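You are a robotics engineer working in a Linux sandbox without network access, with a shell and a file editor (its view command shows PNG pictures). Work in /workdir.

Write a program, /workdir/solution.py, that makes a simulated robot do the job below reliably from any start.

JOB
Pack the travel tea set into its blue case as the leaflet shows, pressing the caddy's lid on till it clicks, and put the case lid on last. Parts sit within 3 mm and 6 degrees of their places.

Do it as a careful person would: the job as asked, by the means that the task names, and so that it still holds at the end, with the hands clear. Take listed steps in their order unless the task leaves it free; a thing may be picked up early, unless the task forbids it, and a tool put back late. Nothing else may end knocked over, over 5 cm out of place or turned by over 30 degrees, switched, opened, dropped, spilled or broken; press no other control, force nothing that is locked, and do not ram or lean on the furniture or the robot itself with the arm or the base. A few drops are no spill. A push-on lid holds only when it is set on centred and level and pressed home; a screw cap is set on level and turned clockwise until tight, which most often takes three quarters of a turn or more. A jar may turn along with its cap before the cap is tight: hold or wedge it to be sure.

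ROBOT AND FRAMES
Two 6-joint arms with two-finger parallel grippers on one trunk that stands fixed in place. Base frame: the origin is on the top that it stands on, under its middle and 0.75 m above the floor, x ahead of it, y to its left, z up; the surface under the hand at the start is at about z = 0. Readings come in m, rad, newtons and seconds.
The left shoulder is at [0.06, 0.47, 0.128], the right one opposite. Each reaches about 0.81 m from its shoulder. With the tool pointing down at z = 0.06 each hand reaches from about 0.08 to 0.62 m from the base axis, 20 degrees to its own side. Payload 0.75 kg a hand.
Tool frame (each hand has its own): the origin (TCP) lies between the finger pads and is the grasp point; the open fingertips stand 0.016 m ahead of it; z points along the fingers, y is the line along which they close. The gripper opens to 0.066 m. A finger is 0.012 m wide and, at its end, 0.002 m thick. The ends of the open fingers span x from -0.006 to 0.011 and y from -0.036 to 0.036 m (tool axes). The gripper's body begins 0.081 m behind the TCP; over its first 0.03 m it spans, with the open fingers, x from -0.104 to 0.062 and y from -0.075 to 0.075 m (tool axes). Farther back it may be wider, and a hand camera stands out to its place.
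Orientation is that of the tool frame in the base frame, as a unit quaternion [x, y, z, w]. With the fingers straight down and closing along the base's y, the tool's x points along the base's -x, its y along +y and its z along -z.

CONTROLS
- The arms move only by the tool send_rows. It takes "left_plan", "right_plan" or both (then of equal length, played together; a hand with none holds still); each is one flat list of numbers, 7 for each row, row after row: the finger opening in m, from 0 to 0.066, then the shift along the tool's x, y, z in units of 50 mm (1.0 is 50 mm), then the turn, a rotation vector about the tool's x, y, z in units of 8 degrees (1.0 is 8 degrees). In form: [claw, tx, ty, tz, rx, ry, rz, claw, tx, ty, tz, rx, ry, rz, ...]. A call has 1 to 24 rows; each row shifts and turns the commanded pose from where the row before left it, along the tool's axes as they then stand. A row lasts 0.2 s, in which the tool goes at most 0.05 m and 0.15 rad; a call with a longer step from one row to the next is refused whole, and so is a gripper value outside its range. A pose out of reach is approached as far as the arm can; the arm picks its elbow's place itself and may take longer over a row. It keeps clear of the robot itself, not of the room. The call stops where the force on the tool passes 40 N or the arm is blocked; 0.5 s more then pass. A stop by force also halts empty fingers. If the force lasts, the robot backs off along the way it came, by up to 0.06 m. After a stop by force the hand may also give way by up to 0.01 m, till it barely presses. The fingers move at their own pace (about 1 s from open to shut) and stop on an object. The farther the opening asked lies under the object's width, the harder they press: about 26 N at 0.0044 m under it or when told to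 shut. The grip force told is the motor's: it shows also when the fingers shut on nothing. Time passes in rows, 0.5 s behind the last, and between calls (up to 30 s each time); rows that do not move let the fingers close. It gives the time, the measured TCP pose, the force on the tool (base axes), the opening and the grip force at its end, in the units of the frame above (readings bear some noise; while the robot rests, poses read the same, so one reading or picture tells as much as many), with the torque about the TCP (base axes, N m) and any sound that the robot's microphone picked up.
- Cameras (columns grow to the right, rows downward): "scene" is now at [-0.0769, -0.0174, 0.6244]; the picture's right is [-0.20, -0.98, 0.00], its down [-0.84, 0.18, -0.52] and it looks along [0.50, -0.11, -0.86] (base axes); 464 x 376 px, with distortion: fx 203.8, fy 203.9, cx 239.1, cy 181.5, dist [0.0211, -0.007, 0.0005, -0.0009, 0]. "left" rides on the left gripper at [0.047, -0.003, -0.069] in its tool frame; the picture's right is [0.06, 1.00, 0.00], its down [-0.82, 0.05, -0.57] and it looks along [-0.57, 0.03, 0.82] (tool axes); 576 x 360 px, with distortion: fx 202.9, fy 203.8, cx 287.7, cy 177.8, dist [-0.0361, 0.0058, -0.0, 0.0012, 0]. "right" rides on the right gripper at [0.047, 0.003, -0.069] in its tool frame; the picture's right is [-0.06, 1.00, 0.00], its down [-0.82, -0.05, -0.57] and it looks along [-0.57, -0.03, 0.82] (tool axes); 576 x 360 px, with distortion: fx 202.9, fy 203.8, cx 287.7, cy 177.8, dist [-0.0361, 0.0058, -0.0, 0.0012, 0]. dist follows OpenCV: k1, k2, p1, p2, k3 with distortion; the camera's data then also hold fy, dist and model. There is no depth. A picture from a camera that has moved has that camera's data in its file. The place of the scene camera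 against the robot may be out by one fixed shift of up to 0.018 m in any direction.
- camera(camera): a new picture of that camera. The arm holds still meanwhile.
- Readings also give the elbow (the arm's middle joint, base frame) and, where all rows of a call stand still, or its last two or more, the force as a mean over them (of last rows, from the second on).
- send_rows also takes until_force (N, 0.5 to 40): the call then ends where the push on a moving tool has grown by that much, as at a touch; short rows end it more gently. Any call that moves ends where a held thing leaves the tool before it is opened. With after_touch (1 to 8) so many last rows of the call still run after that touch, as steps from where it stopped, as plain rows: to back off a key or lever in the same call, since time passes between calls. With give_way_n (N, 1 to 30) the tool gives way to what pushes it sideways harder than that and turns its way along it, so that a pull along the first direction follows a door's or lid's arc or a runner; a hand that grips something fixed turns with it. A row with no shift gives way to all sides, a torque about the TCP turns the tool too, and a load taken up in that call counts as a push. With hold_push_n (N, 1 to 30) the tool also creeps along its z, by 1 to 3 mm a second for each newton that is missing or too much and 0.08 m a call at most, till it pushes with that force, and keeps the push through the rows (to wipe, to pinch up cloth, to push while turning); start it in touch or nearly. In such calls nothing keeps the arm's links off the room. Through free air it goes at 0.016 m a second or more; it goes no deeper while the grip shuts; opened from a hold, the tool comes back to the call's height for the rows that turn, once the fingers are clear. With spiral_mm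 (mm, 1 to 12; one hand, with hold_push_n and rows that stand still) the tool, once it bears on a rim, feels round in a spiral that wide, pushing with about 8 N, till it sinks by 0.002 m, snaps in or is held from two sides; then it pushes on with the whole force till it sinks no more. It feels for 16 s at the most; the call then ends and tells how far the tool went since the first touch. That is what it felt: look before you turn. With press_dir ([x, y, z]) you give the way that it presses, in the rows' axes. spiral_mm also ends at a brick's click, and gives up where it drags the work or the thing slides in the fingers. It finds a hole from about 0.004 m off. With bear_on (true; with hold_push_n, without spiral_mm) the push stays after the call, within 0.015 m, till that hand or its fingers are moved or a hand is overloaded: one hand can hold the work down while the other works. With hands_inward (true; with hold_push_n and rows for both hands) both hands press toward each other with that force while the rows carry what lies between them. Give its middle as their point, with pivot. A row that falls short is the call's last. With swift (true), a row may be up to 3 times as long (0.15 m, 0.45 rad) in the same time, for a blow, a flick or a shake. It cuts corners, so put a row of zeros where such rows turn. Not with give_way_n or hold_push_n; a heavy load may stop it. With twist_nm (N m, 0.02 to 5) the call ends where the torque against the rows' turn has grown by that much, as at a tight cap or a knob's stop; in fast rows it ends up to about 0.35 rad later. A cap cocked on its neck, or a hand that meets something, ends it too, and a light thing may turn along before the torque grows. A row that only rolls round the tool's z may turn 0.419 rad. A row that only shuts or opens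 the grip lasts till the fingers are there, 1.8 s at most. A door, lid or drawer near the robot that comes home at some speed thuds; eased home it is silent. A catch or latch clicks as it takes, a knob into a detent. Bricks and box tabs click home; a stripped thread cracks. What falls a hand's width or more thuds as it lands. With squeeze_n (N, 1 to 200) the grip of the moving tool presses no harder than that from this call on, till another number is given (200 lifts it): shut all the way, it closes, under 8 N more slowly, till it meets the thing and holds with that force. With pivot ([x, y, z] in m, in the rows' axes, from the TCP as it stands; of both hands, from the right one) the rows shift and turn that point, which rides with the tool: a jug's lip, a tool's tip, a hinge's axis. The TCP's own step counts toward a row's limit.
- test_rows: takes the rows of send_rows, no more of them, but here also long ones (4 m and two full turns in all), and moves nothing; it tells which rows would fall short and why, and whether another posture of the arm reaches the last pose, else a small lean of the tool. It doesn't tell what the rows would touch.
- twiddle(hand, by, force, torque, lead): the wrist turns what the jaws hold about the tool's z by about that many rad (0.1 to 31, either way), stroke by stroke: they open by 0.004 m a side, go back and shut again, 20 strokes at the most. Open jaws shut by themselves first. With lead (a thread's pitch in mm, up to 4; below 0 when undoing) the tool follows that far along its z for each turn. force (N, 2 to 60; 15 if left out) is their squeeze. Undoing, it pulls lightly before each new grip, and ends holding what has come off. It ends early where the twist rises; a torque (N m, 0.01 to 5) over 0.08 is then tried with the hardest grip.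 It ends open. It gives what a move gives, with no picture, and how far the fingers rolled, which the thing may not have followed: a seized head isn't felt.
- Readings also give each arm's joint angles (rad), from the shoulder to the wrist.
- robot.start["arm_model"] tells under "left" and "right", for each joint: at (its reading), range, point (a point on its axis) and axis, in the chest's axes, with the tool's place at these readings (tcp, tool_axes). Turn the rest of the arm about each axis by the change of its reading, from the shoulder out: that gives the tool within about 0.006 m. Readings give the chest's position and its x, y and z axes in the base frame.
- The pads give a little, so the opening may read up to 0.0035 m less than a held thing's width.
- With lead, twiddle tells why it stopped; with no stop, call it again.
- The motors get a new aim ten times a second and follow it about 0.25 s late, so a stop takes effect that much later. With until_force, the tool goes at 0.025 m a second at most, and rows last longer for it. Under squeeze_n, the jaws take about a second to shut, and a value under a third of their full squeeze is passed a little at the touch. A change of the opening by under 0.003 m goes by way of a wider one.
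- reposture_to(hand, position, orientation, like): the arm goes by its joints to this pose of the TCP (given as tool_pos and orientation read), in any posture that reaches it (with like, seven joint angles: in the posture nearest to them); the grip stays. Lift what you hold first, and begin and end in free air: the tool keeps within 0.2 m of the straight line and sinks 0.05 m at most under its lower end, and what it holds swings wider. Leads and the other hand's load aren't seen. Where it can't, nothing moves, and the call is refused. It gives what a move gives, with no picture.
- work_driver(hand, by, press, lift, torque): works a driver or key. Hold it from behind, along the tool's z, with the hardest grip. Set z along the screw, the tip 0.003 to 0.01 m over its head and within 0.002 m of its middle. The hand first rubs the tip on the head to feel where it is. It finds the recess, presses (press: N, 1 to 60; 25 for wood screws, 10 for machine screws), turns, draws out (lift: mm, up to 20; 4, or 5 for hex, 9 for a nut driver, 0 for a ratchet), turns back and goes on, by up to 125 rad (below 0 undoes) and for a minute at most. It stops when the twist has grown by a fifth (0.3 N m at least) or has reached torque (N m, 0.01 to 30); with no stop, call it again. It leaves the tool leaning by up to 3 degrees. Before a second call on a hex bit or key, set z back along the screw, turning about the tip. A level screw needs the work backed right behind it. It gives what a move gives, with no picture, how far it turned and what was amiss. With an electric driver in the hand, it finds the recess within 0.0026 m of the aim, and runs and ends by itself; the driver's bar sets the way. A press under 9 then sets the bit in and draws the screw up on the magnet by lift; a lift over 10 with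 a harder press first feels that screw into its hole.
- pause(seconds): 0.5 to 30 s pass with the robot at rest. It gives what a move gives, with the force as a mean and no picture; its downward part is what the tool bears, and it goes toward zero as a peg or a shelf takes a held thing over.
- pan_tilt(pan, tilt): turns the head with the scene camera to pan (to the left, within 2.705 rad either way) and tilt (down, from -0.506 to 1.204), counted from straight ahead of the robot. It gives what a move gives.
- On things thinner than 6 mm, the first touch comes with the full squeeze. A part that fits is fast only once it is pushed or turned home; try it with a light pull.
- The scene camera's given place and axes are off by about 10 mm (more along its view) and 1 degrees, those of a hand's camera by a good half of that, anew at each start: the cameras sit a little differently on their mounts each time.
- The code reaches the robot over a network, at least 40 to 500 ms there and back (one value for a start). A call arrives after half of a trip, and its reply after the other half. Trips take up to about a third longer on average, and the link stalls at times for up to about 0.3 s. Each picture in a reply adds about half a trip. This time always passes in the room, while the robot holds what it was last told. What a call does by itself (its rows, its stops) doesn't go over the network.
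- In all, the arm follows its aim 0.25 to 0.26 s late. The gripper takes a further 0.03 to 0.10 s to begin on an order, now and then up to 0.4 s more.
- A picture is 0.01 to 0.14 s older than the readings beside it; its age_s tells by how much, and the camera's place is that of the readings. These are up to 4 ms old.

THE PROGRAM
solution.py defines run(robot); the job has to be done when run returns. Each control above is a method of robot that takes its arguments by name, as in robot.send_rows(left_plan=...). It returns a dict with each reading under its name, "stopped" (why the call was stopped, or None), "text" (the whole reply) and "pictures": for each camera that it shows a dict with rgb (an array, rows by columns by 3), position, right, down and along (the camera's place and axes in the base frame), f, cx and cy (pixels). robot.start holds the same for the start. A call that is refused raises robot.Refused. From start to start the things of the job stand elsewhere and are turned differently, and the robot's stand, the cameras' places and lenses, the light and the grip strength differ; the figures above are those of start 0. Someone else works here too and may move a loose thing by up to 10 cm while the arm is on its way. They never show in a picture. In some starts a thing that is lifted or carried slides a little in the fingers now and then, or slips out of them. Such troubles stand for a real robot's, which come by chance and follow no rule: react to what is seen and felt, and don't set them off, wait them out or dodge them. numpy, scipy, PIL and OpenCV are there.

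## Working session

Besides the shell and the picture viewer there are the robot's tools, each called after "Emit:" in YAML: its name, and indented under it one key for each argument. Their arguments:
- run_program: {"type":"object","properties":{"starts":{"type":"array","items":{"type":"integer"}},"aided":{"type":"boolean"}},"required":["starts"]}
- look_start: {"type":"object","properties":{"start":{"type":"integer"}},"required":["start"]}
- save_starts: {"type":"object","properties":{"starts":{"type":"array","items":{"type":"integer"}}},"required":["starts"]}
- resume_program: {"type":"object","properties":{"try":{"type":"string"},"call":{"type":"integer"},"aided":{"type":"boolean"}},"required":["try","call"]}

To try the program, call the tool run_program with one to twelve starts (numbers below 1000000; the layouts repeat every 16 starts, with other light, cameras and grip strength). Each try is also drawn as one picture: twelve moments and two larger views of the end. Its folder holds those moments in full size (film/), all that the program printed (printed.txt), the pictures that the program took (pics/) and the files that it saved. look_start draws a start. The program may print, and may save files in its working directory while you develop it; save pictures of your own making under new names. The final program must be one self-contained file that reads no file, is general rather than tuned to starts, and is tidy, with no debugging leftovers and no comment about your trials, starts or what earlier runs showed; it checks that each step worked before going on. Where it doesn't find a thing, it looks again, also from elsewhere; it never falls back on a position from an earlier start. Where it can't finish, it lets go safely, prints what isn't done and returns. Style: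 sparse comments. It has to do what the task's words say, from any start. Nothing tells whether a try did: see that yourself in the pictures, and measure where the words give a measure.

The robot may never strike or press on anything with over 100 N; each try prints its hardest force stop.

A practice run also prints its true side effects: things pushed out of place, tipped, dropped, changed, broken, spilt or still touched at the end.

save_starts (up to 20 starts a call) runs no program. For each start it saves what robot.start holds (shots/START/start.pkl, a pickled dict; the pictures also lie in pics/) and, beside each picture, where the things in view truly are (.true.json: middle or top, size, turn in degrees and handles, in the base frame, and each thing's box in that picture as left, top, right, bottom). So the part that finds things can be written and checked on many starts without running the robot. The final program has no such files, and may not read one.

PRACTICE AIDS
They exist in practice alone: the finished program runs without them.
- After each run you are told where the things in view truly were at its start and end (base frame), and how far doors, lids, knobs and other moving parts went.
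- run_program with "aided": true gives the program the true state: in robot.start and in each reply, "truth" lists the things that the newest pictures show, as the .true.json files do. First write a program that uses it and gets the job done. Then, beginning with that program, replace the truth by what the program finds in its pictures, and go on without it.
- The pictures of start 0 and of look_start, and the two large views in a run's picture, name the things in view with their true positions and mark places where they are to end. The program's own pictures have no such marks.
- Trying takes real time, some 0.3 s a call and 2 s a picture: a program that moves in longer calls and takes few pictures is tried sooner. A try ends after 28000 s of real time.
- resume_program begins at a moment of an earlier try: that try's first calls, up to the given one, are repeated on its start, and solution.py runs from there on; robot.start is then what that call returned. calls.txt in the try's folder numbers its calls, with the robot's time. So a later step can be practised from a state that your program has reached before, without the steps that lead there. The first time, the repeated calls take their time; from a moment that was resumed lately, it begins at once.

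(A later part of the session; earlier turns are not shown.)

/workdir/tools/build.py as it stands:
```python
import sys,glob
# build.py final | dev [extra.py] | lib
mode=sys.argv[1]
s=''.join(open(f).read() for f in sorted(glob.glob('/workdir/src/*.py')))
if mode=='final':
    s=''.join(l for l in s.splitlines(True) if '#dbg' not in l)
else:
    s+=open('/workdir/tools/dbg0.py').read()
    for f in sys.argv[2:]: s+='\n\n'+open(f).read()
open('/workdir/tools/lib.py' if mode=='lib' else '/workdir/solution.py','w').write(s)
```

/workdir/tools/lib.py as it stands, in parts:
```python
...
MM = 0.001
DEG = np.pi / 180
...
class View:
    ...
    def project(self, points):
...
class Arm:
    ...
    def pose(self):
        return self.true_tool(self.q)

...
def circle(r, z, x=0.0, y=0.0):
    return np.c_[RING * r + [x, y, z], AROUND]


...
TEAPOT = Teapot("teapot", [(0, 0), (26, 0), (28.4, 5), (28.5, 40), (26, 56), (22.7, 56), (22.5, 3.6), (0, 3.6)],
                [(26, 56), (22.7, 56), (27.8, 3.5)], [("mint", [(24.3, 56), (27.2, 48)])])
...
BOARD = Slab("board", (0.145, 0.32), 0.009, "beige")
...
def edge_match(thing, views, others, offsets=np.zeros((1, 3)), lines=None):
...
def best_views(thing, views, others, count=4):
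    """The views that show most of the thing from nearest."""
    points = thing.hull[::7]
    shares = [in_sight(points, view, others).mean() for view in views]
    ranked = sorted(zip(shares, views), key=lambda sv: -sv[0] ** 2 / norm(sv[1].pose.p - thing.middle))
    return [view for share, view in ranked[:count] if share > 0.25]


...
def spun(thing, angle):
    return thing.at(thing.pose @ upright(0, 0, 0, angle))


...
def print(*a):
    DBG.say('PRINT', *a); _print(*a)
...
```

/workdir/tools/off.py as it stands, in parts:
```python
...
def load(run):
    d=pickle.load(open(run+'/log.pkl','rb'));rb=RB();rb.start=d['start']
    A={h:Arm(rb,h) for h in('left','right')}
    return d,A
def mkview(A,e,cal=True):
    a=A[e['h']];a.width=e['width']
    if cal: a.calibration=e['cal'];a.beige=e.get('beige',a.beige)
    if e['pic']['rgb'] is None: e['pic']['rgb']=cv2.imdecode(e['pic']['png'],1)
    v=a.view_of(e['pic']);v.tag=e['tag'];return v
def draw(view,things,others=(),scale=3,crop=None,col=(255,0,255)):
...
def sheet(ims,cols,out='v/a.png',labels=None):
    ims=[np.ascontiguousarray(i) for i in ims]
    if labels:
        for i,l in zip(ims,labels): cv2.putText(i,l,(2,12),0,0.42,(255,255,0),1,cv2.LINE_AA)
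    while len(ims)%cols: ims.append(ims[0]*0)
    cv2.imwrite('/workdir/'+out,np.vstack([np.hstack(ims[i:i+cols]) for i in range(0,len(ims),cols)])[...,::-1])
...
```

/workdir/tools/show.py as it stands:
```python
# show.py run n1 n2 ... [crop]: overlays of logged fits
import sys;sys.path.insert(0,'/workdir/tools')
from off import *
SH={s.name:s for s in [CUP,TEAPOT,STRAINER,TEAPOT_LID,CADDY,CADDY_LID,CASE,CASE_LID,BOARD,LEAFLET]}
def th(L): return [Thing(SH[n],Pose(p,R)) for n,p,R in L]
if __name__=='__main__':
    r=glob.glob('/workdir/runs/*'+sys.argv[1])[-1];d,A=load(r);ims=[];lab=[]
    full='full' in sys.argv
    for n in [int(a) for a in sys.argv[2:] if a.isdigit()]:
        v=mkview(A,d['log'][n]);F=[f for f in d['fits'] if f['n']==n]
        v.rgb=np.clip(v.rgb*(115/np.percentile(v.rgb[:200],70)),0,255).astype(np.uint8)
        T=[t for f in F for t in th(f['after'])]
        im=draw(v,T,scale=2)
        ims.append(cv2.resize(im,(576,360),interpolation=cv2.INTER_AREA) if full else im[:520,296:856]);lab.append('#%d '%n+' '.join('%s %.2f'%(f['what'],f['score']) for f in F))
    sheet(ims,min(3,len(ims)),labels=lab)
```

```bash
cd /workdir && cat runs/011_start0/debug.txt | cut -c1-150
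```

```text
  14 calibrated 4 0.61
  45 calibrated 10 0.65
  64 calibrated 13 1.08
  64 found case lid:0.63 cup:0.57 caddy lid:0.54 cup:0.53 cup:0.49 cup:0.48 teapot lid:0.47 teapot:0.44 caddy:0.43 strainer:0.36
  64 PLAN teapot at [384.3 205.7   9.8] tilt 0 left cost 0.5 pitch 0 yaw -62->75 direct
  98   #14 look teapot s=0.52 n=78 [ 0.7 -0.7 -0.2] [-1.0 -0.3  0.5]
 100   #15 look teapot s=0.53 n=154 [ 0.3 -0.5  0.1] [-0.9 -0.3  0.9]
 105    down True None [ 1.5 -1.5  2.1] [ 1.1 -1.3  3.5]
 108   grasp error [-1.5 -0.5 -0.9]
 109   width 56.00 25.60
 111   #16 hand teapot s=0.41 n=48 [-0.3  1.2  0.7] [ 0.1 -0.1  1.0] [2.3 0.3 6.9]
 117   #17 hand teapot s=0.39 n=47 [-0.0 -0.1  0.2] [-0.2 -0.3  1.4] [2.4 0.3 6.7]
 117   #17 case case s=0.66 n=116 [-0.6  0.1  0.3] [-0.1  0.2 -0.0]
 121   hover error [ 0.8  0.6 -0.8]
 121   #18 hand teapot s=0.40 n=47 [-0.1  0.1  0.0] [0.2 0.3 0.1] [2.4 0.4 6.7]
 121   #18 case case s=0.60 n=103 [-0.9  0.3  0.4] [-0.0  0.1  0.0]
 124   hover error [-2.3  0.5 -0.2]
 125    down False stopped in row 3 (left hand): the force on the tool changed by as much as was asked; the commanded pose now lies on the row's line,
 126    down False stopped in row 2 (left hand): the force on the tool changed by as much as was asked; the commanded pose now lies on the row's line,
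 126   left 17.05
 128   #20 hand teapot s=0.41 n=48 [-0.0 -0.0 -0.0] [-0.1  0.2 -1.7] [2.4 0.4 6.7]
 128   #20 case case s=0.61 n=109 [-1.0  1.1  0.4] [-0.1  0.2  0.2]
 129   hover error [ 0.3 -0.5  0.4]
 129   #21 hand teapot s=0.42 n=49 [ 0.0  0.1 -0.1] [ 0.1 -0.1  3.7] [2.3 0.4 6.8]
 129   #21 case case s=0.62 n=108 [-1.3  1.0  0.5] [-0.1  0.2  0.2]
 132   hover error [1.8 0.1 1.8]
 134    down False stopped in row 3 (left hand): the force on the tool changed by as much as was asked; the commanded pose now lies on the row's line,
 136    down False stopped in row 9 (left hand): the force on the tool changed by as much as was asked; the commanded pose now lies on the row's line,
 138    down False stopped in row 1 (left hand): the force on the tool changed by as much as was asked; the commanded pose now lies on the row's line,
 138   left -0.11
 142   #23 set teapot s=0.53 n=80 [0.5 0.4 0.1] [ 0.2 -0.5 -0.3]
 142   #23 case case s=0.65 n=129 [-1.1  1.1  0.7] [-0.2  0.1  0.3]
 142   seated [ 0.8  0.2 -0.3] [ 0.4 -0.4 -0.3]
 142 PLAN strainer at [385.1 125.8   9.3] tilt 0 left cost 3.0 pitch -9 yaw 30->-60 direct
 145   #24 look strainer s=0.38 n=54 [ 0.5  0.0 -0.5] [ 0.6 -0.9 -0.0]
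 147   #25 look strainer s=0.40 n=109 [ 0.3 -0.1  0.5] [-0.1 -1.4 -0.0]
 149    down True None [ 0.5  1.0 -1.4] [ 1.2 -2.2  3.5]
 149   grasp error [ 0.5  1.0 -1.4]
 151   width 50.20 26.00
 153   #26 hand strainer s=0.38 n=46 [ 0.2  1.1 -7.8] [ 1.1 -0.4 -0.0] [ 3.6  0.4 18.3]
 157   #27 hand strainer s=0.40 n=49 [ 0.5 -0.7 -2.4] [0.2 0.1 0.0] [ 3.1  0.6 20.8]
 157   #27 case case s=0.60 n=238 [-0.8  0.6 -0.4] [-0.2 -0.1  0.3]
 160   hover error [ 0.2 -0.2  1.0]
 160   #28 hand strainer s=0.45 n=56 [ 0.0 -0.1 -0.4] [ 0.1 -0.0  0.0] [ 3.0  0.5 21.2]
 160   #28 case case s=0.58 n=227 [-0.8  0.5 -0.3] [-0.3 -0.0  0.3]
 164   hover error [0.4 0.2 1.5]
 167    down True None [ 1.9 -3.3  4.3] [ 0.8 -0.7  3.2]
 167   left 1.27
 171   #30 set strainer s=0.49 n=60 [-2.1  3.4 -0.7] [ 1.1  0.9 -0.0]
 171   #30 case case s=0.61 n=256 [-0.6  0.5 -0.3] [0.0 0.0 0.2]
 171   seated [-0.4 -0.2  0.2] [0.1 0.4 0.3]
 171 PLAN teapot lid at [299.7 205.7   9.5] tilt 0 left cost 0.8 pitch 0 yaw 60->75 direct
 176   #31 look teapot lid s=0.50 n=68 [-0.0 -0.6  0.6] [ 0.4 -0.1  0.0]
 178   #32 look teapot lid s=0.55 n=143 [ 0.0 -0.1  0.3] [ 0.6 -0.2  0.0]
 182    down True None [-1.3  0.5 -0.4] [ 0.6 -1.2  3.1]
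 183   grasp error [-0.5  0.1 -1.3]
 184   width 14.10 26.50
 186   #33 hand teapot lid s=0.48 n=31 [-0.1  0.5 -0.1] [ 0.9  0.0 -0.0] [2.2 0.3 7.4]
 189   #34 hand teapot lid s=0.43 n=27 [-0.6 -0.3  0.3] [0.5 1.2 0.0] [2.7 0.5 7.1]
 189   #34 case case s=0.53 n=176 [-1.2  0.8  0.0] [0.3 0.0 0.1]
 192   hover error [-1.3  1.1 -0.8]
 192   #35 hand teapot lid s=0.46 n=31 [ 0.2 -0.2  0.3] [-0.1 -0.6 -0.0] [2.8 0.4 6.8]
 192   #35 case case s=0.49 n=157 [-1.1  0.8  0.3] [ 0.5 -0.1  0.0]
 196   hover error [ 0.4 -0.6 -1.2]
 197    down True None [ 0.2 -0.7  2.8] [ 10.1 -12.8   4.9]
 197   left -0.16
 202   #37 set teapot lid s=0.49 n=66 [ 0.5  0.8 -0.7] [0.5 0.1 0.0]
 202   #37 case case s=0.55 n=173 [-1.1  0.9 -0.2] [ 0.6 -0.1  0.1]
 202   seated [ 0.7 -0.0 -0.5] [  0.0   0.1 105.1]
 202 PLAN cup at [161.7  26.6   9.4] tilt 0 right cost 1.0 pitch 0 yaw -165->-60 direct
 215   #38 look cup s=0.70 n=83 [-0.9  0.5 -0.1] [2.6 2.5 0.0]
 216   #39 look cup s=0.66 n=154 [-0.7  0.5  0.2] [ 2.0  2.0 -0.0]
 219    down True None [-1.0 -0.5 -1.5] [0.1 1.6 2.7]
 219   grasp error [-1.0 -0.5 -1.5]
 221   width 42.80 26.30
 222   #40 hand cup s=0.57 n=53 [ 1.0 -0.1  1.0] [ 0.2 -0.9  0.0] [4.8 0.4 0.8]
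 233   #41 hand cup s=0.56 n=52 [ 0.0 -0.0 -0.0] [-0.0 -0.2 -0.0] [4.8 0.4 0.9]
 233   #41 case case s=0.49 n=117 [-0.6 -0.3 -0.1] [ 0.3 -0.3  0.0]
 236   hover error [-1.3 -0.3 -0.2]
 236   #42 hand cup s=0.61 n=57 [-0.0 -0.0 -0.0] [-0.0  0.0 -0.0] [4.8 0.3 0.9]
 236   #42 case case s=0.46 n=107 [-0.6 -0.1  0.3] [ 0.3 -0.2  0.1]
 239   hover error [-0.3 -0.2  0.0]
 240    down False stopped in row 2 (right hand): the force on the tool changed by as much as was asked; the commanded pose now lies on the row's line
 243    down False stopped in row 9 (right hand): the force on the tool changed by as much as was asked; the commanded pose now lies on the row's line
 244    down False stopped in row 1 (right hand): the force on the tool changed by as much as was asked; the commanded pose now lies on the row's line
 244   left -0.10
 249   #44 set cup s=0.63 n=77 [-0.4 -0.3 -0.7] [-0.3  1.3  0.0]
 249   #44 case case s=0.55 n=164 [-0.6  0.2 -0.0] [ 0.4 -0.2  0.1]
 249   seated [-0.6 -0.7 -0.4] [  1.2   1.4 104.9]
 249 PLAN cup at [ 94.1 164.5   0.5] tilt 0 left cost 1.0 pitch 0 yaw 0->0 direct
 257   #45 look cup s=0.00 n=1 [-0.3 -1.8 -0.1] [ 0.7 -0.7 -0.0]
 257   rediscover cup [(array([ 93.4, 110.5,   0.7]), np.float64(0.71))]
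 257 PRINT the cup is not where it was
 257 PLAN cup at [377.1 290.5   1.2] tilt 0 left cost 1.0 pitch 0 yaw 0->0 direct
 261   #46 look cup s=0.63 n=79 [ 1.4  0.6 -1.5] [ 1.8 -1.3 -0.0]
 263   #47 look cup s=0.68 n=164 [-0.4 -0.0  0.9] [ 0.1  0.3 -0.0]
 266    down True None [ 1.1 -0.1 -0.4] [ 1.2 -0.8  3.5]
 266   grasp error [ 1.1 -0.1 -0.4]
 268   width 42.40 25.80
 269   #48 hand cup s=0.57 n=53 [-0.7  0.2  0.6] [-0.8  0.7  0.0] [3.9 0.4 3.6]
 272   #49 hand cup s=0.60 n=56 [-0.2  0.1  0.2] [0.2 0.3 0.0] [4.0 0.4 3.4]
 272   #49 case case s=0.55 n=243 [-0.8  0.8  0.1] [ 0.1 -0.1  0.3]
 276   hover error [-2.3 -0.9 -1.9]
 276   #50 hand cup s=0.58 n=55 [1.0 0.2 0.0] [ 0.8 -3.9 -0.0] [4.3 0.4 3.4]
 276   #50 case case s=0.58 n=262 [-0.7  0.7  0.1] [ 0.1 -0.2  0.2]
 279   hover error [ 0.3  0.3 -1.2]
 282    down False stopped in row 8 (left hand): the force on the tool changed by as much as was asked; the commanded pose now lies on the row's line,
 283    down False stopped in row 2 (left hand): the force on the tool changed by as much as was asked; the commanded pose now lies on the row's line,
 283   left 0.44
 287   #52 set cup s=0.69 n=80 [ 0.9 -0.5 -1.2] [-1.0 -1.5 -0.0]
 287   #52 case case s=0.53 n=281 [-1.2  1.1 -0.1] [ 0.2 -0.1  0.3]
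 287   seated [ 0.8 -0.1 -0.8] [-0.8 -1.2  0.0]
 287 PLAN cup at [224.6 119.0   9.0] tilt 0 left cost 1.6 pitch -9 yaw -60->-60 direct
 291   #53 look cup s=0.69 n=87 [ 0.7 -0.7  1.0] [-0.2 -0.4  0.0]
 293   #54 look cup s=0.74 n=179 [-0.2 -0.0  0.3] [-0.2 -0.1  0.0]
 299    down True None [ 1.9 -2.1  1.8] [ 1.0 -1.6  3.1]
 300   grasp error [ 0.1  0.2 -0.0]
 301   width 42.10 26.10
 303   #55 hand cup s=0.66 n=61 [-0.0  0.9  0.4] [ 0.0 -0.1 -0.0] [2.5 0.4 5.2]
 305   #56 hand cup s=0.64 n=57 [-0.0  0.0 -0.1] [-0.0  0.0  0.0] [2.6 0.4 5.3]
 305   #56 case case s=0.41 n=191 [-1.1  0.9 -0.3] [ 0.2 -0.4  0.1]
 309   hover error [-1.0 -1.2  0.9]
 309   #57 hand cup s=0.69 n=62 [-0.0 -0.0  0.0] [-0.1  0.1  0.0] [2.6 0.4 5.3]
 309   #57 case case s=0.40 n=159 [-1.0  0.8 -0.1] [ 0.1 -0.3  0.1]
 312   hover error [ 0.4  0.2 -0.1]
 313    down False stopped in row 1 (left hand): the force on the tool changed by as much as was asked; the commanded pose now lies on the row's line,
 314    down False stopped in row 1 (left hand): the force on the tool changed by as much as was asked; the commanded pose now lies on the row's line,
 317    down False stopped in row 8 (left hand): the force on the tool changed by as much as was asked; the commanded pose now lies on the row's line,
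 318    down False stopped in row 2 (left hand): the force on the tool changed by as much as was asked; the commanded pose now lies on the row's line,
 318   left 0.70
 322   #59 set cup s=0.61 n=70 [-0.1 -1.3 -1.4] [-1.9  0.7 -0.0]
 322   #59 case case s=0.49 n=298 [-0.9  0.9 -0.1] [ 0.2 -0.2  0.3]
 322   seated [ 0.4 -2.4 -0.8] [-2.2  0.6  0.0]
 322 PLAN cup at [ 92.2 110.7   0.7] tilt 0 right cost 1.7 pitch -9 yaw 90->105 direct
 332   #60 look cup s=0.00 n=4 [0.9 1.1 0.2] [-0.4 -0.0  0.0]
 332   rediscover cup [(array([91.6, 71.5,  1.0]), np.float64(0.7))]
 332 PRINT the cup is not where it was
 332 PLAN cup at [90.7 73.8  1.0] tilt 0 right cost 1.0 pitch 0 yaw -30->120 direct
 337   #61 look cup s=0.71 n=87 [ 1.0  0.1 -0.4] [ 1.0 -1.7  0.0]
 339   #62 look cup s=0.71 n=170 [0.1 0.2 0.2] [ 0.4 -0.8 -0.0]
 342    down True None [0.6 1.0 1.3] [1.1 2.8 2.3]
 342   grasp error [0.6 1.0 1.3]
 344   width 42.60 25.60
 345   #63 hand cup s=0.63 n=61 [-0.3  0.6  1.0] [ 0.7  0.8 -0.0] [2.9 0.3 4.6]
 352   #64 hand cup s=0.62 n=61 [-0.0  0.0 -0.0] [ 0.0 -0.3 -0.0] [2.9 0.4 4.6]
 352   #64 case case s=0.44 n=129 [-0.7  1.2  0.0] [0.2 0.4 0.2]
 355   hover error [ 0.4 -0.4 -1.6]
 355   #65 hand cup s=0.64 n=63 [-0.0 -0.0 -0.0] [-0.1  0.2  0.0] [2.9 0.3 4.6]
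 355   #65 case case s=0.39 n=124 [-0.7  1.1  0.5] [0.2 0.4 0.1]
 355   hover error [ 0.6 -0.2 -0.4]
 359    down False stopped in row 9 (right hand): the force on the tool changed by as much as was asked; the commanded pose now lies on the row's line
 360    down False stopped in row 2 (right hand): the force on the tool changed by as much as was asked; the commanded pose now lies on the row's line
 360   left -0.24
 364   #67 set cup s=0.67 n=83 [-0.4  0.4 -0.3] [-0.6  0.6  0.0]
 364   #67 case case s=0.41 n=163 [-0.6  1.5  0.4] [-0.1  0.5  0.1]
 364   seated [-1.0 -0.2 -1.0] [  0.7   0.6 150.2]
 364 PLAN caddy at [ 415.2 -194.5    8.4] tilt 0 right cost 0.0 pitch 0 yaw -47->45 direct
 372   #68 look caddy s=0.45 n=54 [-0.4 -1.0 -2.2] [-4.9  0.0 -0.0]
 373   #69 look caddy s=0.46 n=105 [-0.2 -0.9  0.4] [-0.8  0.4  0.0]
 377    down True None [ 0.7 -0.4 -2.0] [1.6 1.5 2.2]
 377   grasp error [ 0.7 -0.4 -2.0]
 379   width 43.50 26.40
 380   #70 hand caddy s=0.52 n=38 [ 0.3 -0.2  1.8] [ 0.7  0.5 -0.0] [ 1.7 -0.0  1.0]
 384   #71 hand caddy s=0.54 n=40 [-0.2 -0.2  0.4] [0.2 0.0 0.0] [ 2.1 -0.1  0.6]
 384   #71 case case s=0.42 n=134 [-0.7  1.0  0.3] [-0.1  0.8  0.4]
 386   hover error [ 0.4 -0.4 -1.0]
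 386   #72 hand caddy s=0.48 n=35 [-0.5 -0.6  0.4] [-1.3  0.2  0.0] [2.6 0.0 0.2]
 386   #72 case case s=0.46 n=119 [-0.7  0.9 -0.1] [-0.1  1.1  0.3]
 388   hover error [-0.4 -0.1 -1.2]
 390    down True None [-0.3 -1.1  3.1] [2.1 1.6 4.5]
 390   left 0.13
 396   #74 set caddy s=0.44 n=45 [-0.2  0.5 -3.0] [-1.5  2.2  0.0]
 396   #74 case case s=0.43 n=184 [-0.6  0.8  0.3] [0.1 1.1 0.2]
 396   seated [-1.7 -1.1 -3.0] [-1.5  2.1  0.1]
 396 PLAN caddy at [ 386.3 -109.5   14.9] tilt 0 right cost 0.0 pitch 0 yaw -75->-75 direct
 401   #75 look caddy s=0.39 n=47 [-1.1 -0.1 -1.3] [ 2.3  0.4 -0.0]
 402   #76 look caddy s=0.30 n=88 [-0.3  1.0  1.0] [ 1.7  0.1 -0.0]
 406    down True None [-0.9 -0.3 -1.9] [1.3 1.1 3.6]
 406   grasp error [-0.9 -0.3 -1.9]
 408   width 43.90 26.10
 409   #77 hand caddy s=0.50 n=39 [-0.1  0.9  1.7] [ 1.7  0.8 -0.0] [3.1 0.2 1.5]
 410   #78 hand caddy s=0.48 n=37 [ 0.3 -0.6 -0.2] [-0.7 -0.5 -0.0] [2.7 0.2 1.7]
 410   #78 case case s=0.49 n=114 [-0.4  0.3 -1.2] [ 0.0  0.6 -0.6]
 414   hover error [ 0.5 -0.1 -0.9]
 414   #79 hand caddy s=0.49 n=37 [ 0.0 -0.1 -0.1] [-0.1  0.1  0.0] [2.7 0.2 1.8]
 414   #79 case case s=0.52 n=115 [-0.5  0.3 -1.1] [ 0.2  0.6 -0.5]
 414   hover error [ 0.5 -0.2  0.5]
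 417    down True None [0.5 0.8 3.3] [1.9 0.5 2.0]
 417   left 0.34
 422   #81 set caddy s=0.46 n=45 [-1.5  0.2 -2.8] [2.5 1.5 0.0]
 422   #81 case case s=0.49 n=127 [-0.6  0.2 -1.9] [-0.6  0.5 -0.6]
 422   seated [-1.3  3.1 -2.6] [3.6 1.2 0.4]
 422 PLAN caddy at [ 385.6 -110.9   15.2] tilt 0 right cost 0.0 pitch 0 yaw -59->-60 direct
 424   #82 look caddy s=0.31 n=47 [-1.0  1.6 -0.6] [ 2.1 -0.5 -0.0]
 426   #83 look caddy s=0.33 n=90 [ 0.1  1.2 -0.1] [ 2.1 -0.1  0.0]
 430    down True None [-0.5  0.5  0.9] [0.9 1.7 3.4]
 430   grasp error [-0.5  0.5  0.9]
 431   width 43.30 25.50
 433   #84 hand caddy s=0.54 n=41 [ 0.5 -0.1  1.3] [ 0.8  0.6 -0.0] [2.1 0.4 3.1]
 434   #85 hand caddy s=0.51 n=39 [-0.0  0.2  0.3] [-0.1  0.1  0.0] [2.2 0.5 2.8]
 434   #85 case case s=0.50 n=121 [-0.7  0.0 -1.0] [-0.2  0.5 -0.8]
 435   hover error [-0.1  0.4 -0.1]
 435   #86 hand caddy s=0.46 n=35 [-0.2 -0.3 -0.5] [ 0.3 -0.4 -0.0] [2.0 0.1 3.3]
 435   #86 case case s=0.50 n=116 [-0.8  0.0 -1.1] [-0.1  0.5 -0.8]
 435   hover error [-0.4  0.1  1.1]
 438    down False stopped in row 9 (right hand): the force on the tool changed by as much as was asked; the commanded pose now lies on the row's line
 439    down False stopped in row 1 (right hand): the force on the tool changed by as much as was asked; the commanded pose now lies on the row's line
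 439   left -0.61
 444   #88 set caddy s=0.49 n=49 [-1.0  0.7 -1.7] [ 2.7  1.0 -0.0]
 444   #88 case case s=0.55 n=137 [-0.8 -0.0 -1.6] [-0.5  0.5 -0.8]
 444   seated [-2.8  1.7 -2.3] [2.9 1.1 0.2]
 444 PLAN caddy at [ 384.0 -111.6   15.6] tilt 0 right cost 0.0 pitch 0 yaw -60->-60 direct
 445   #89 look caddy s=0.36 n=40 [-2.9  1.6 -1.3] [2.6 3.7 0.0]
 447   #90 look caddy s=0.39 n=95 [-1.6  1.1  0.5] [2.8 2.0 0.0]
 452    down True None [-1.8 -0.5 -0.3] [0.3 1.4 3.6]
 453   grasp error [ 0.1 -0.5 -1.2]
 455   width 43.20 26.20
 456   #91 hand caddy s=0.49 n=38 [-0.2  1.1  1.4] [ 1.5  0.7 -0.0] [3.5 0.3 3.5]
 458   #92 hand caddy s=0.49 n=38 [ 0.2 -0.1  0.2] [-0.6 -0.1 -0.0] [3.4 0.5 3.3]
 458   #92 case case s=0.51 n=121 [-0.9 -0.0 -1.2] [-0.2  0.4 -0.9]
 461   hover error [-0.3  0.3 -0.4]
 461   #93 hand caddy s=0.46 n=36 [-0.2 -0.3 -0.5] [ 0.2 -0.4  0.0] [3.2 0.1 3.8]
 461   #93 case case s=0.50 n=116 [-0.7  0.0 -0.9] [-0.1  0.3 -0.9]
 463   hover error [-0.5  0.1  1.0]
 464    down False stopped in row 5 (right hand): the force on the tool changed by as much as was asked; the commanded pose now lies on the row's line
 466    down False stopped in row 3 (right hand): the force on the tool changed by as much as was asked; the commanded pose now lies on the row's line
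 466   left 18.01
 467   #95 hand caddy s=0.48 n=37 [0.2 0.1 0.0] [ 0.0  0.1 -0.0] [3.2 0.3 3.8]
 467   #95 case case s=0.50 n=117 [-0.7 -0.1 -1.1] [-0.2  0.4 -0.9]
 469   hover error [-0.6  0.0 -0.0]
 469   #96 hand caddy s=0.45 n=35 [-0.1 -0.0 -0.0] [-0.0 -0.1  0.0] [3.2 0.2 3.8]
 469   #96 case case s=0.51 n=118 [-0.9 -0.0 -1.3] [-0.4  0.3 -0.9]
 469   hover error [-0.5 -0.2  1.4]
 472    down True None [0.7 0.8 4.1] [1.1 0.8 2.8]
 472   left 1.06
 477   #98 set caddy s=0.47 n=47 [-1.7  0.2 -3.2] [2.9 2.8 0.0]
 477   #98 case case s=0.55 n=133 [-1.1 -0.1 -1.8] [-0.5  0.6 -0.9]
 477   seated [-2.1  3.0 -1.4] [ 3.4  2.2 -0.1]
 477 PRINT real 802 s, cpu 63 s, 99 pictures, 249 calls, t=477
```

View /workdir/runs/011_start0/film.png

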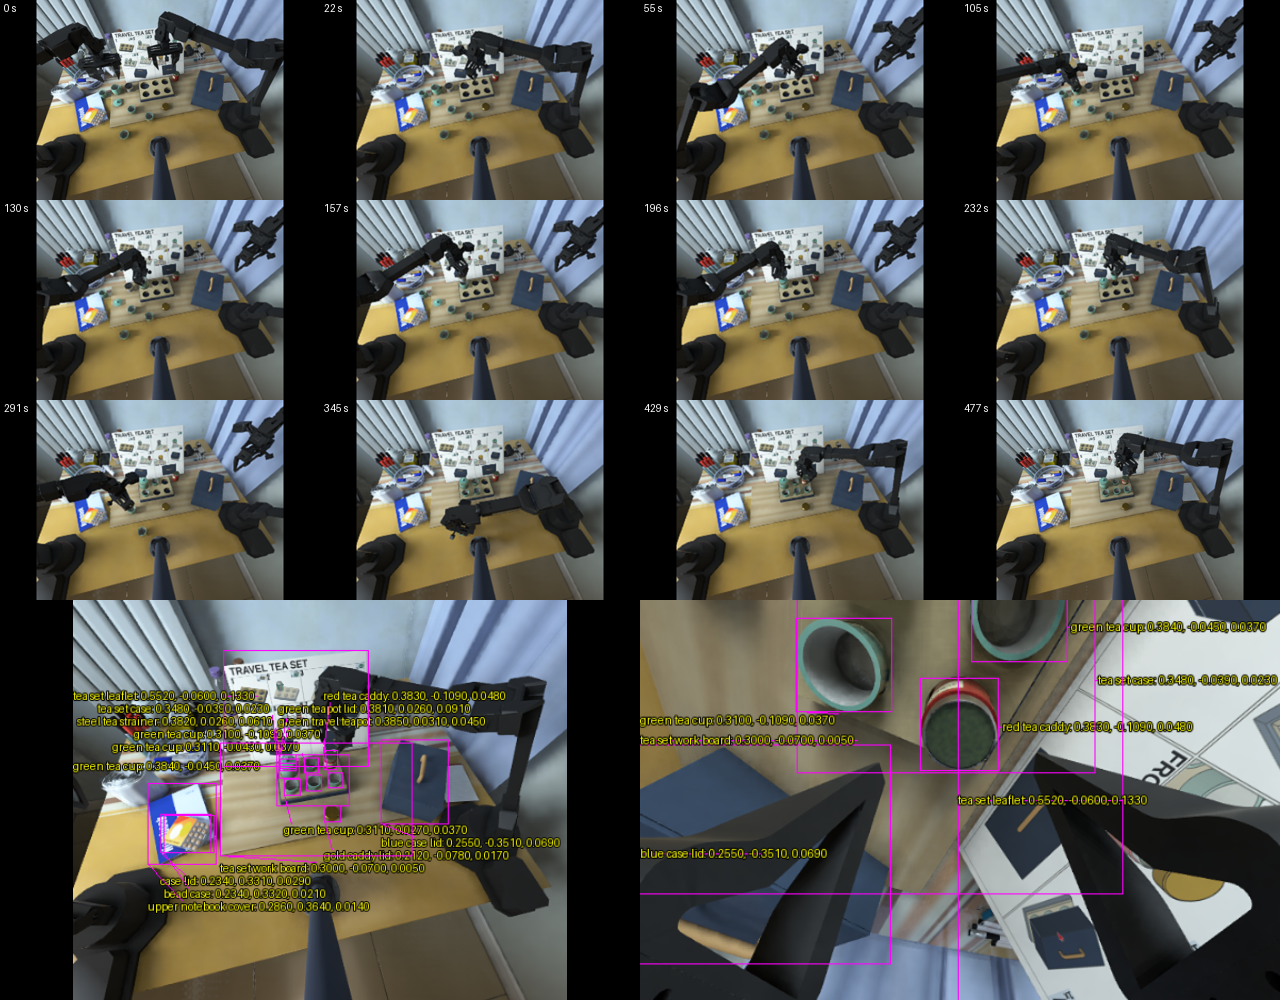

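```bash
cd /workdir && python3 tools/show.py 011_start0 14 15 16 25 26 28
```

```text
(no output)
```

View /workdir/v/a.png

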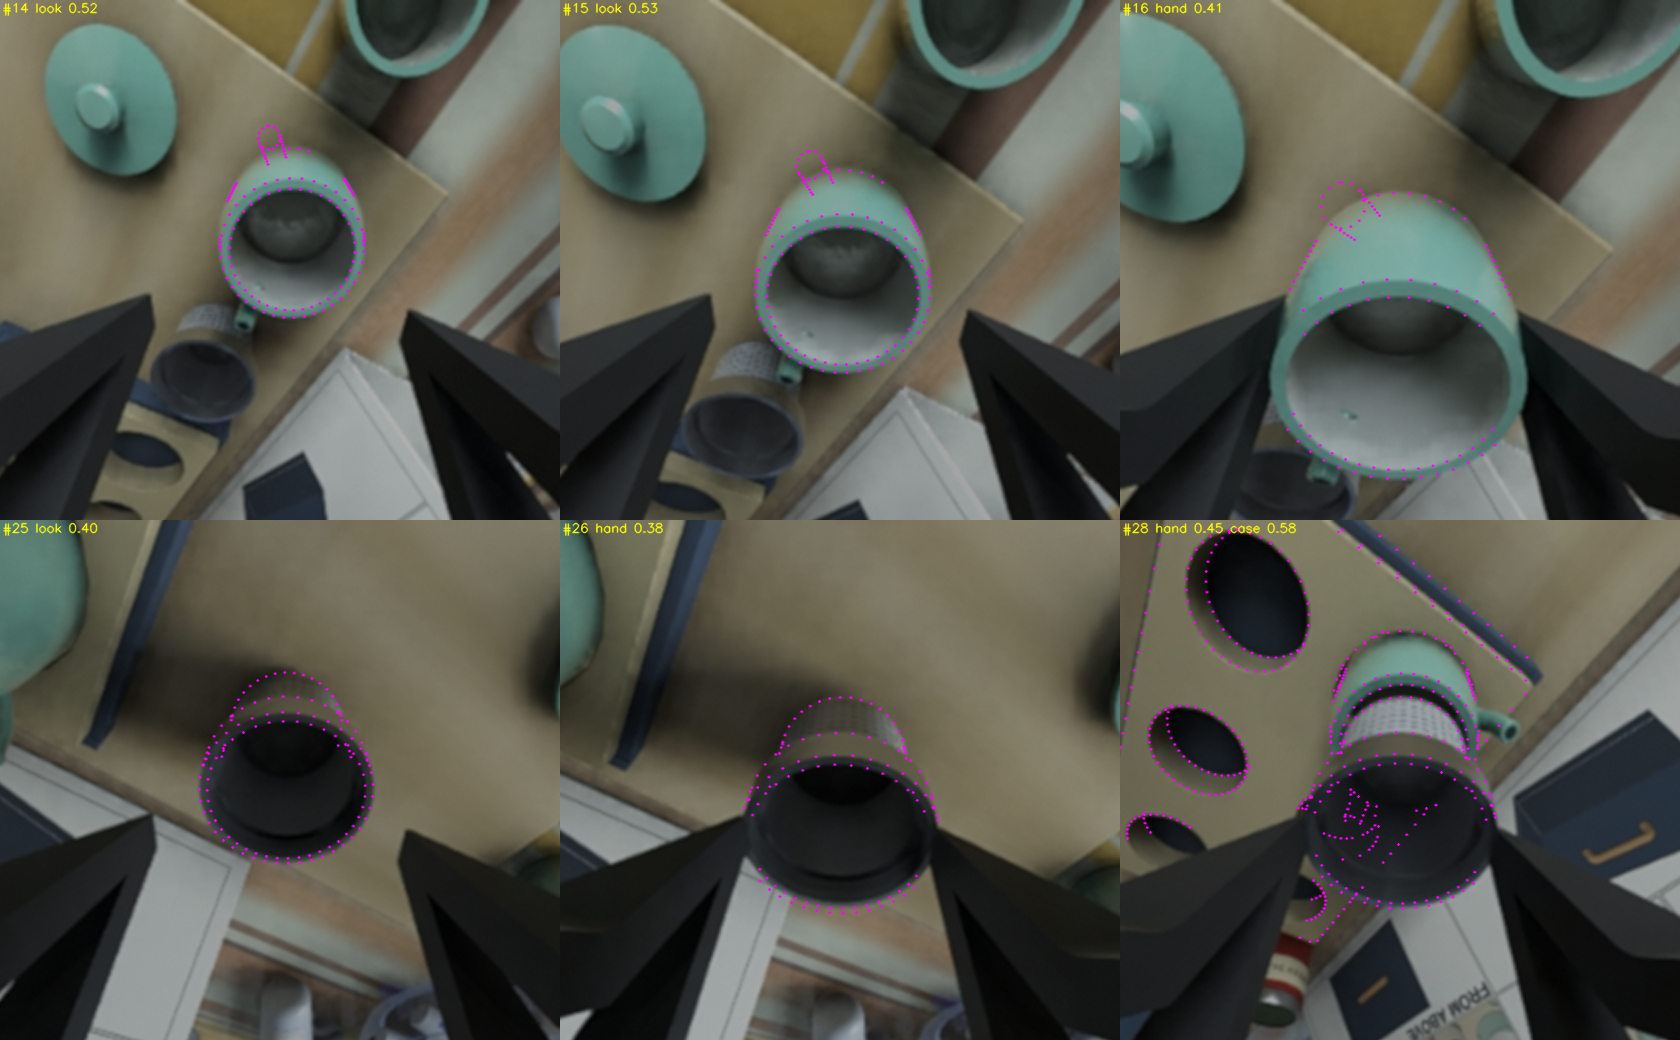

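```bash
cd /workdir && cat > /tmp/t1.py <<'E'
import sys;sys.path.insert(0,'/workdir/tools')
from off import *
from show import th
d,A=load('runs/011_start0')
W=th(d['worlds'][0]);pot=[t for t in W if t.shape is TEAPOT][0];others=[t for t in W if t is not pot and t.shape is not BOARD]
for h in A: A[h].calibration=[e for e in d['log'] if e['h']==h][-1]['cal'];A[h].beige=[e for e in d['log'] if e['h']==h][-1]['beige']
V=[mkview(A,e,False) for e in d['log'][:16]]
vs=best_views(pot,V[:14],others,5)
turns=np.arange(0,360,10)*DEG
p0=spun(pot,-pot.pose.yaw)
np.set_printoptions(precision=2)
print(np.array([edge_match(spun(p0,a),vs,others,lines=TEAPOT.spout_edges)[0] for a in turns]))
ims=[draw(v,[spun(p0,-np.pi/2)],others,scale=4,crop=300) for v in vs+V[14:]]
ims2=[]
for n in (26,27,28,29):
    v=mkview(A,d['log'][n]);im=np.clip(v.rgb*1.8,0,255).astype(np.uint8)
    im=cv2.resize(im,None,fx=4,fy=4,interpolation=cv2.INTER_CUBIC)
    for z in (17,12,7):
      for s in(-1,1):
        for x in (-3,8):
          u=v.project(v.tool(np.array([[x*MM,s*25.5*MM,z*MM]])))[0];cv2.circle(im,tuple(((u+.5)*4).astype(int)),3,(255,0,255),-1)
    ims2.append(cv2.resize(im[400:1000,850:1450],(525,525)))
top=np.hstack(ims);bot=np.hstack(ims2)
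cv2.imwrite('v/a.png',np.vstack([top,bot])[...,::-1])
E
python3 /tmp/t1.py
```

```text
[-0.03 -0.02 -0.01 -0.02 -0.03 -0.07 -0.05  0.00  0.00 -0.01  0.02 -0.00 -0.01  0.02  0.03 -0.01 -0.04  0.04  0.02  0.04  0.08  0.03  0.03  0.01 -0.01  0.01 -0.02  0.06 -0.04 -0.01 -0.02 -0.01  0.02
 -0.01 -0.00 -0.02]
```

View /workdir/v/a.png

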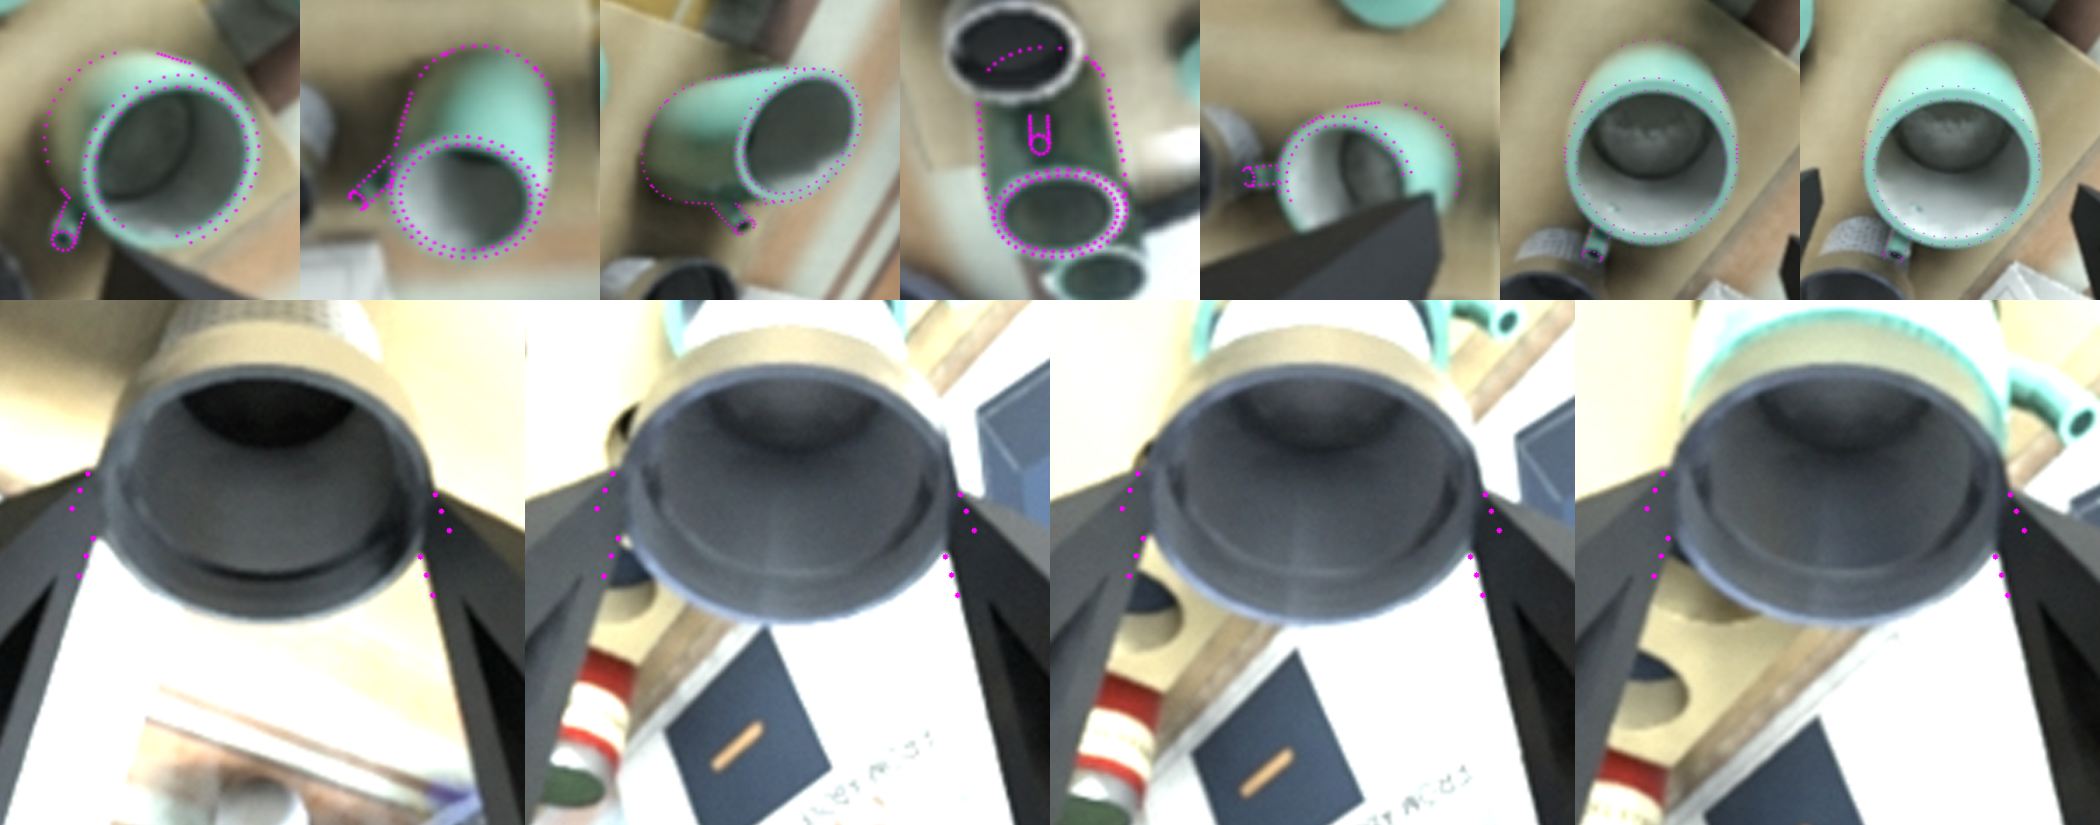

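```bash
cd /workdir && cat > /tmp/t2.py <<'E'
import sys;sys.path.insert(0,'/workdir/tools')
from off import *
from show import th
d,A=load('runs/011_start0')
ims=[]
for n in (68,69,70,74,76,81):
    v=mkview(A,d['log'][n]);F=[f for f in d['fits'] if f['n']==n][0];v.rgb=np.clip(v.rgb*1.4,0,255).astype(np.uint8)
    ims.append(draw(v,th(F['after']),th(F['others']),scale=6,crop=560))
sheet(ims,3)
E
python3 /tmp/t2.py
```

```text
(no output)
```

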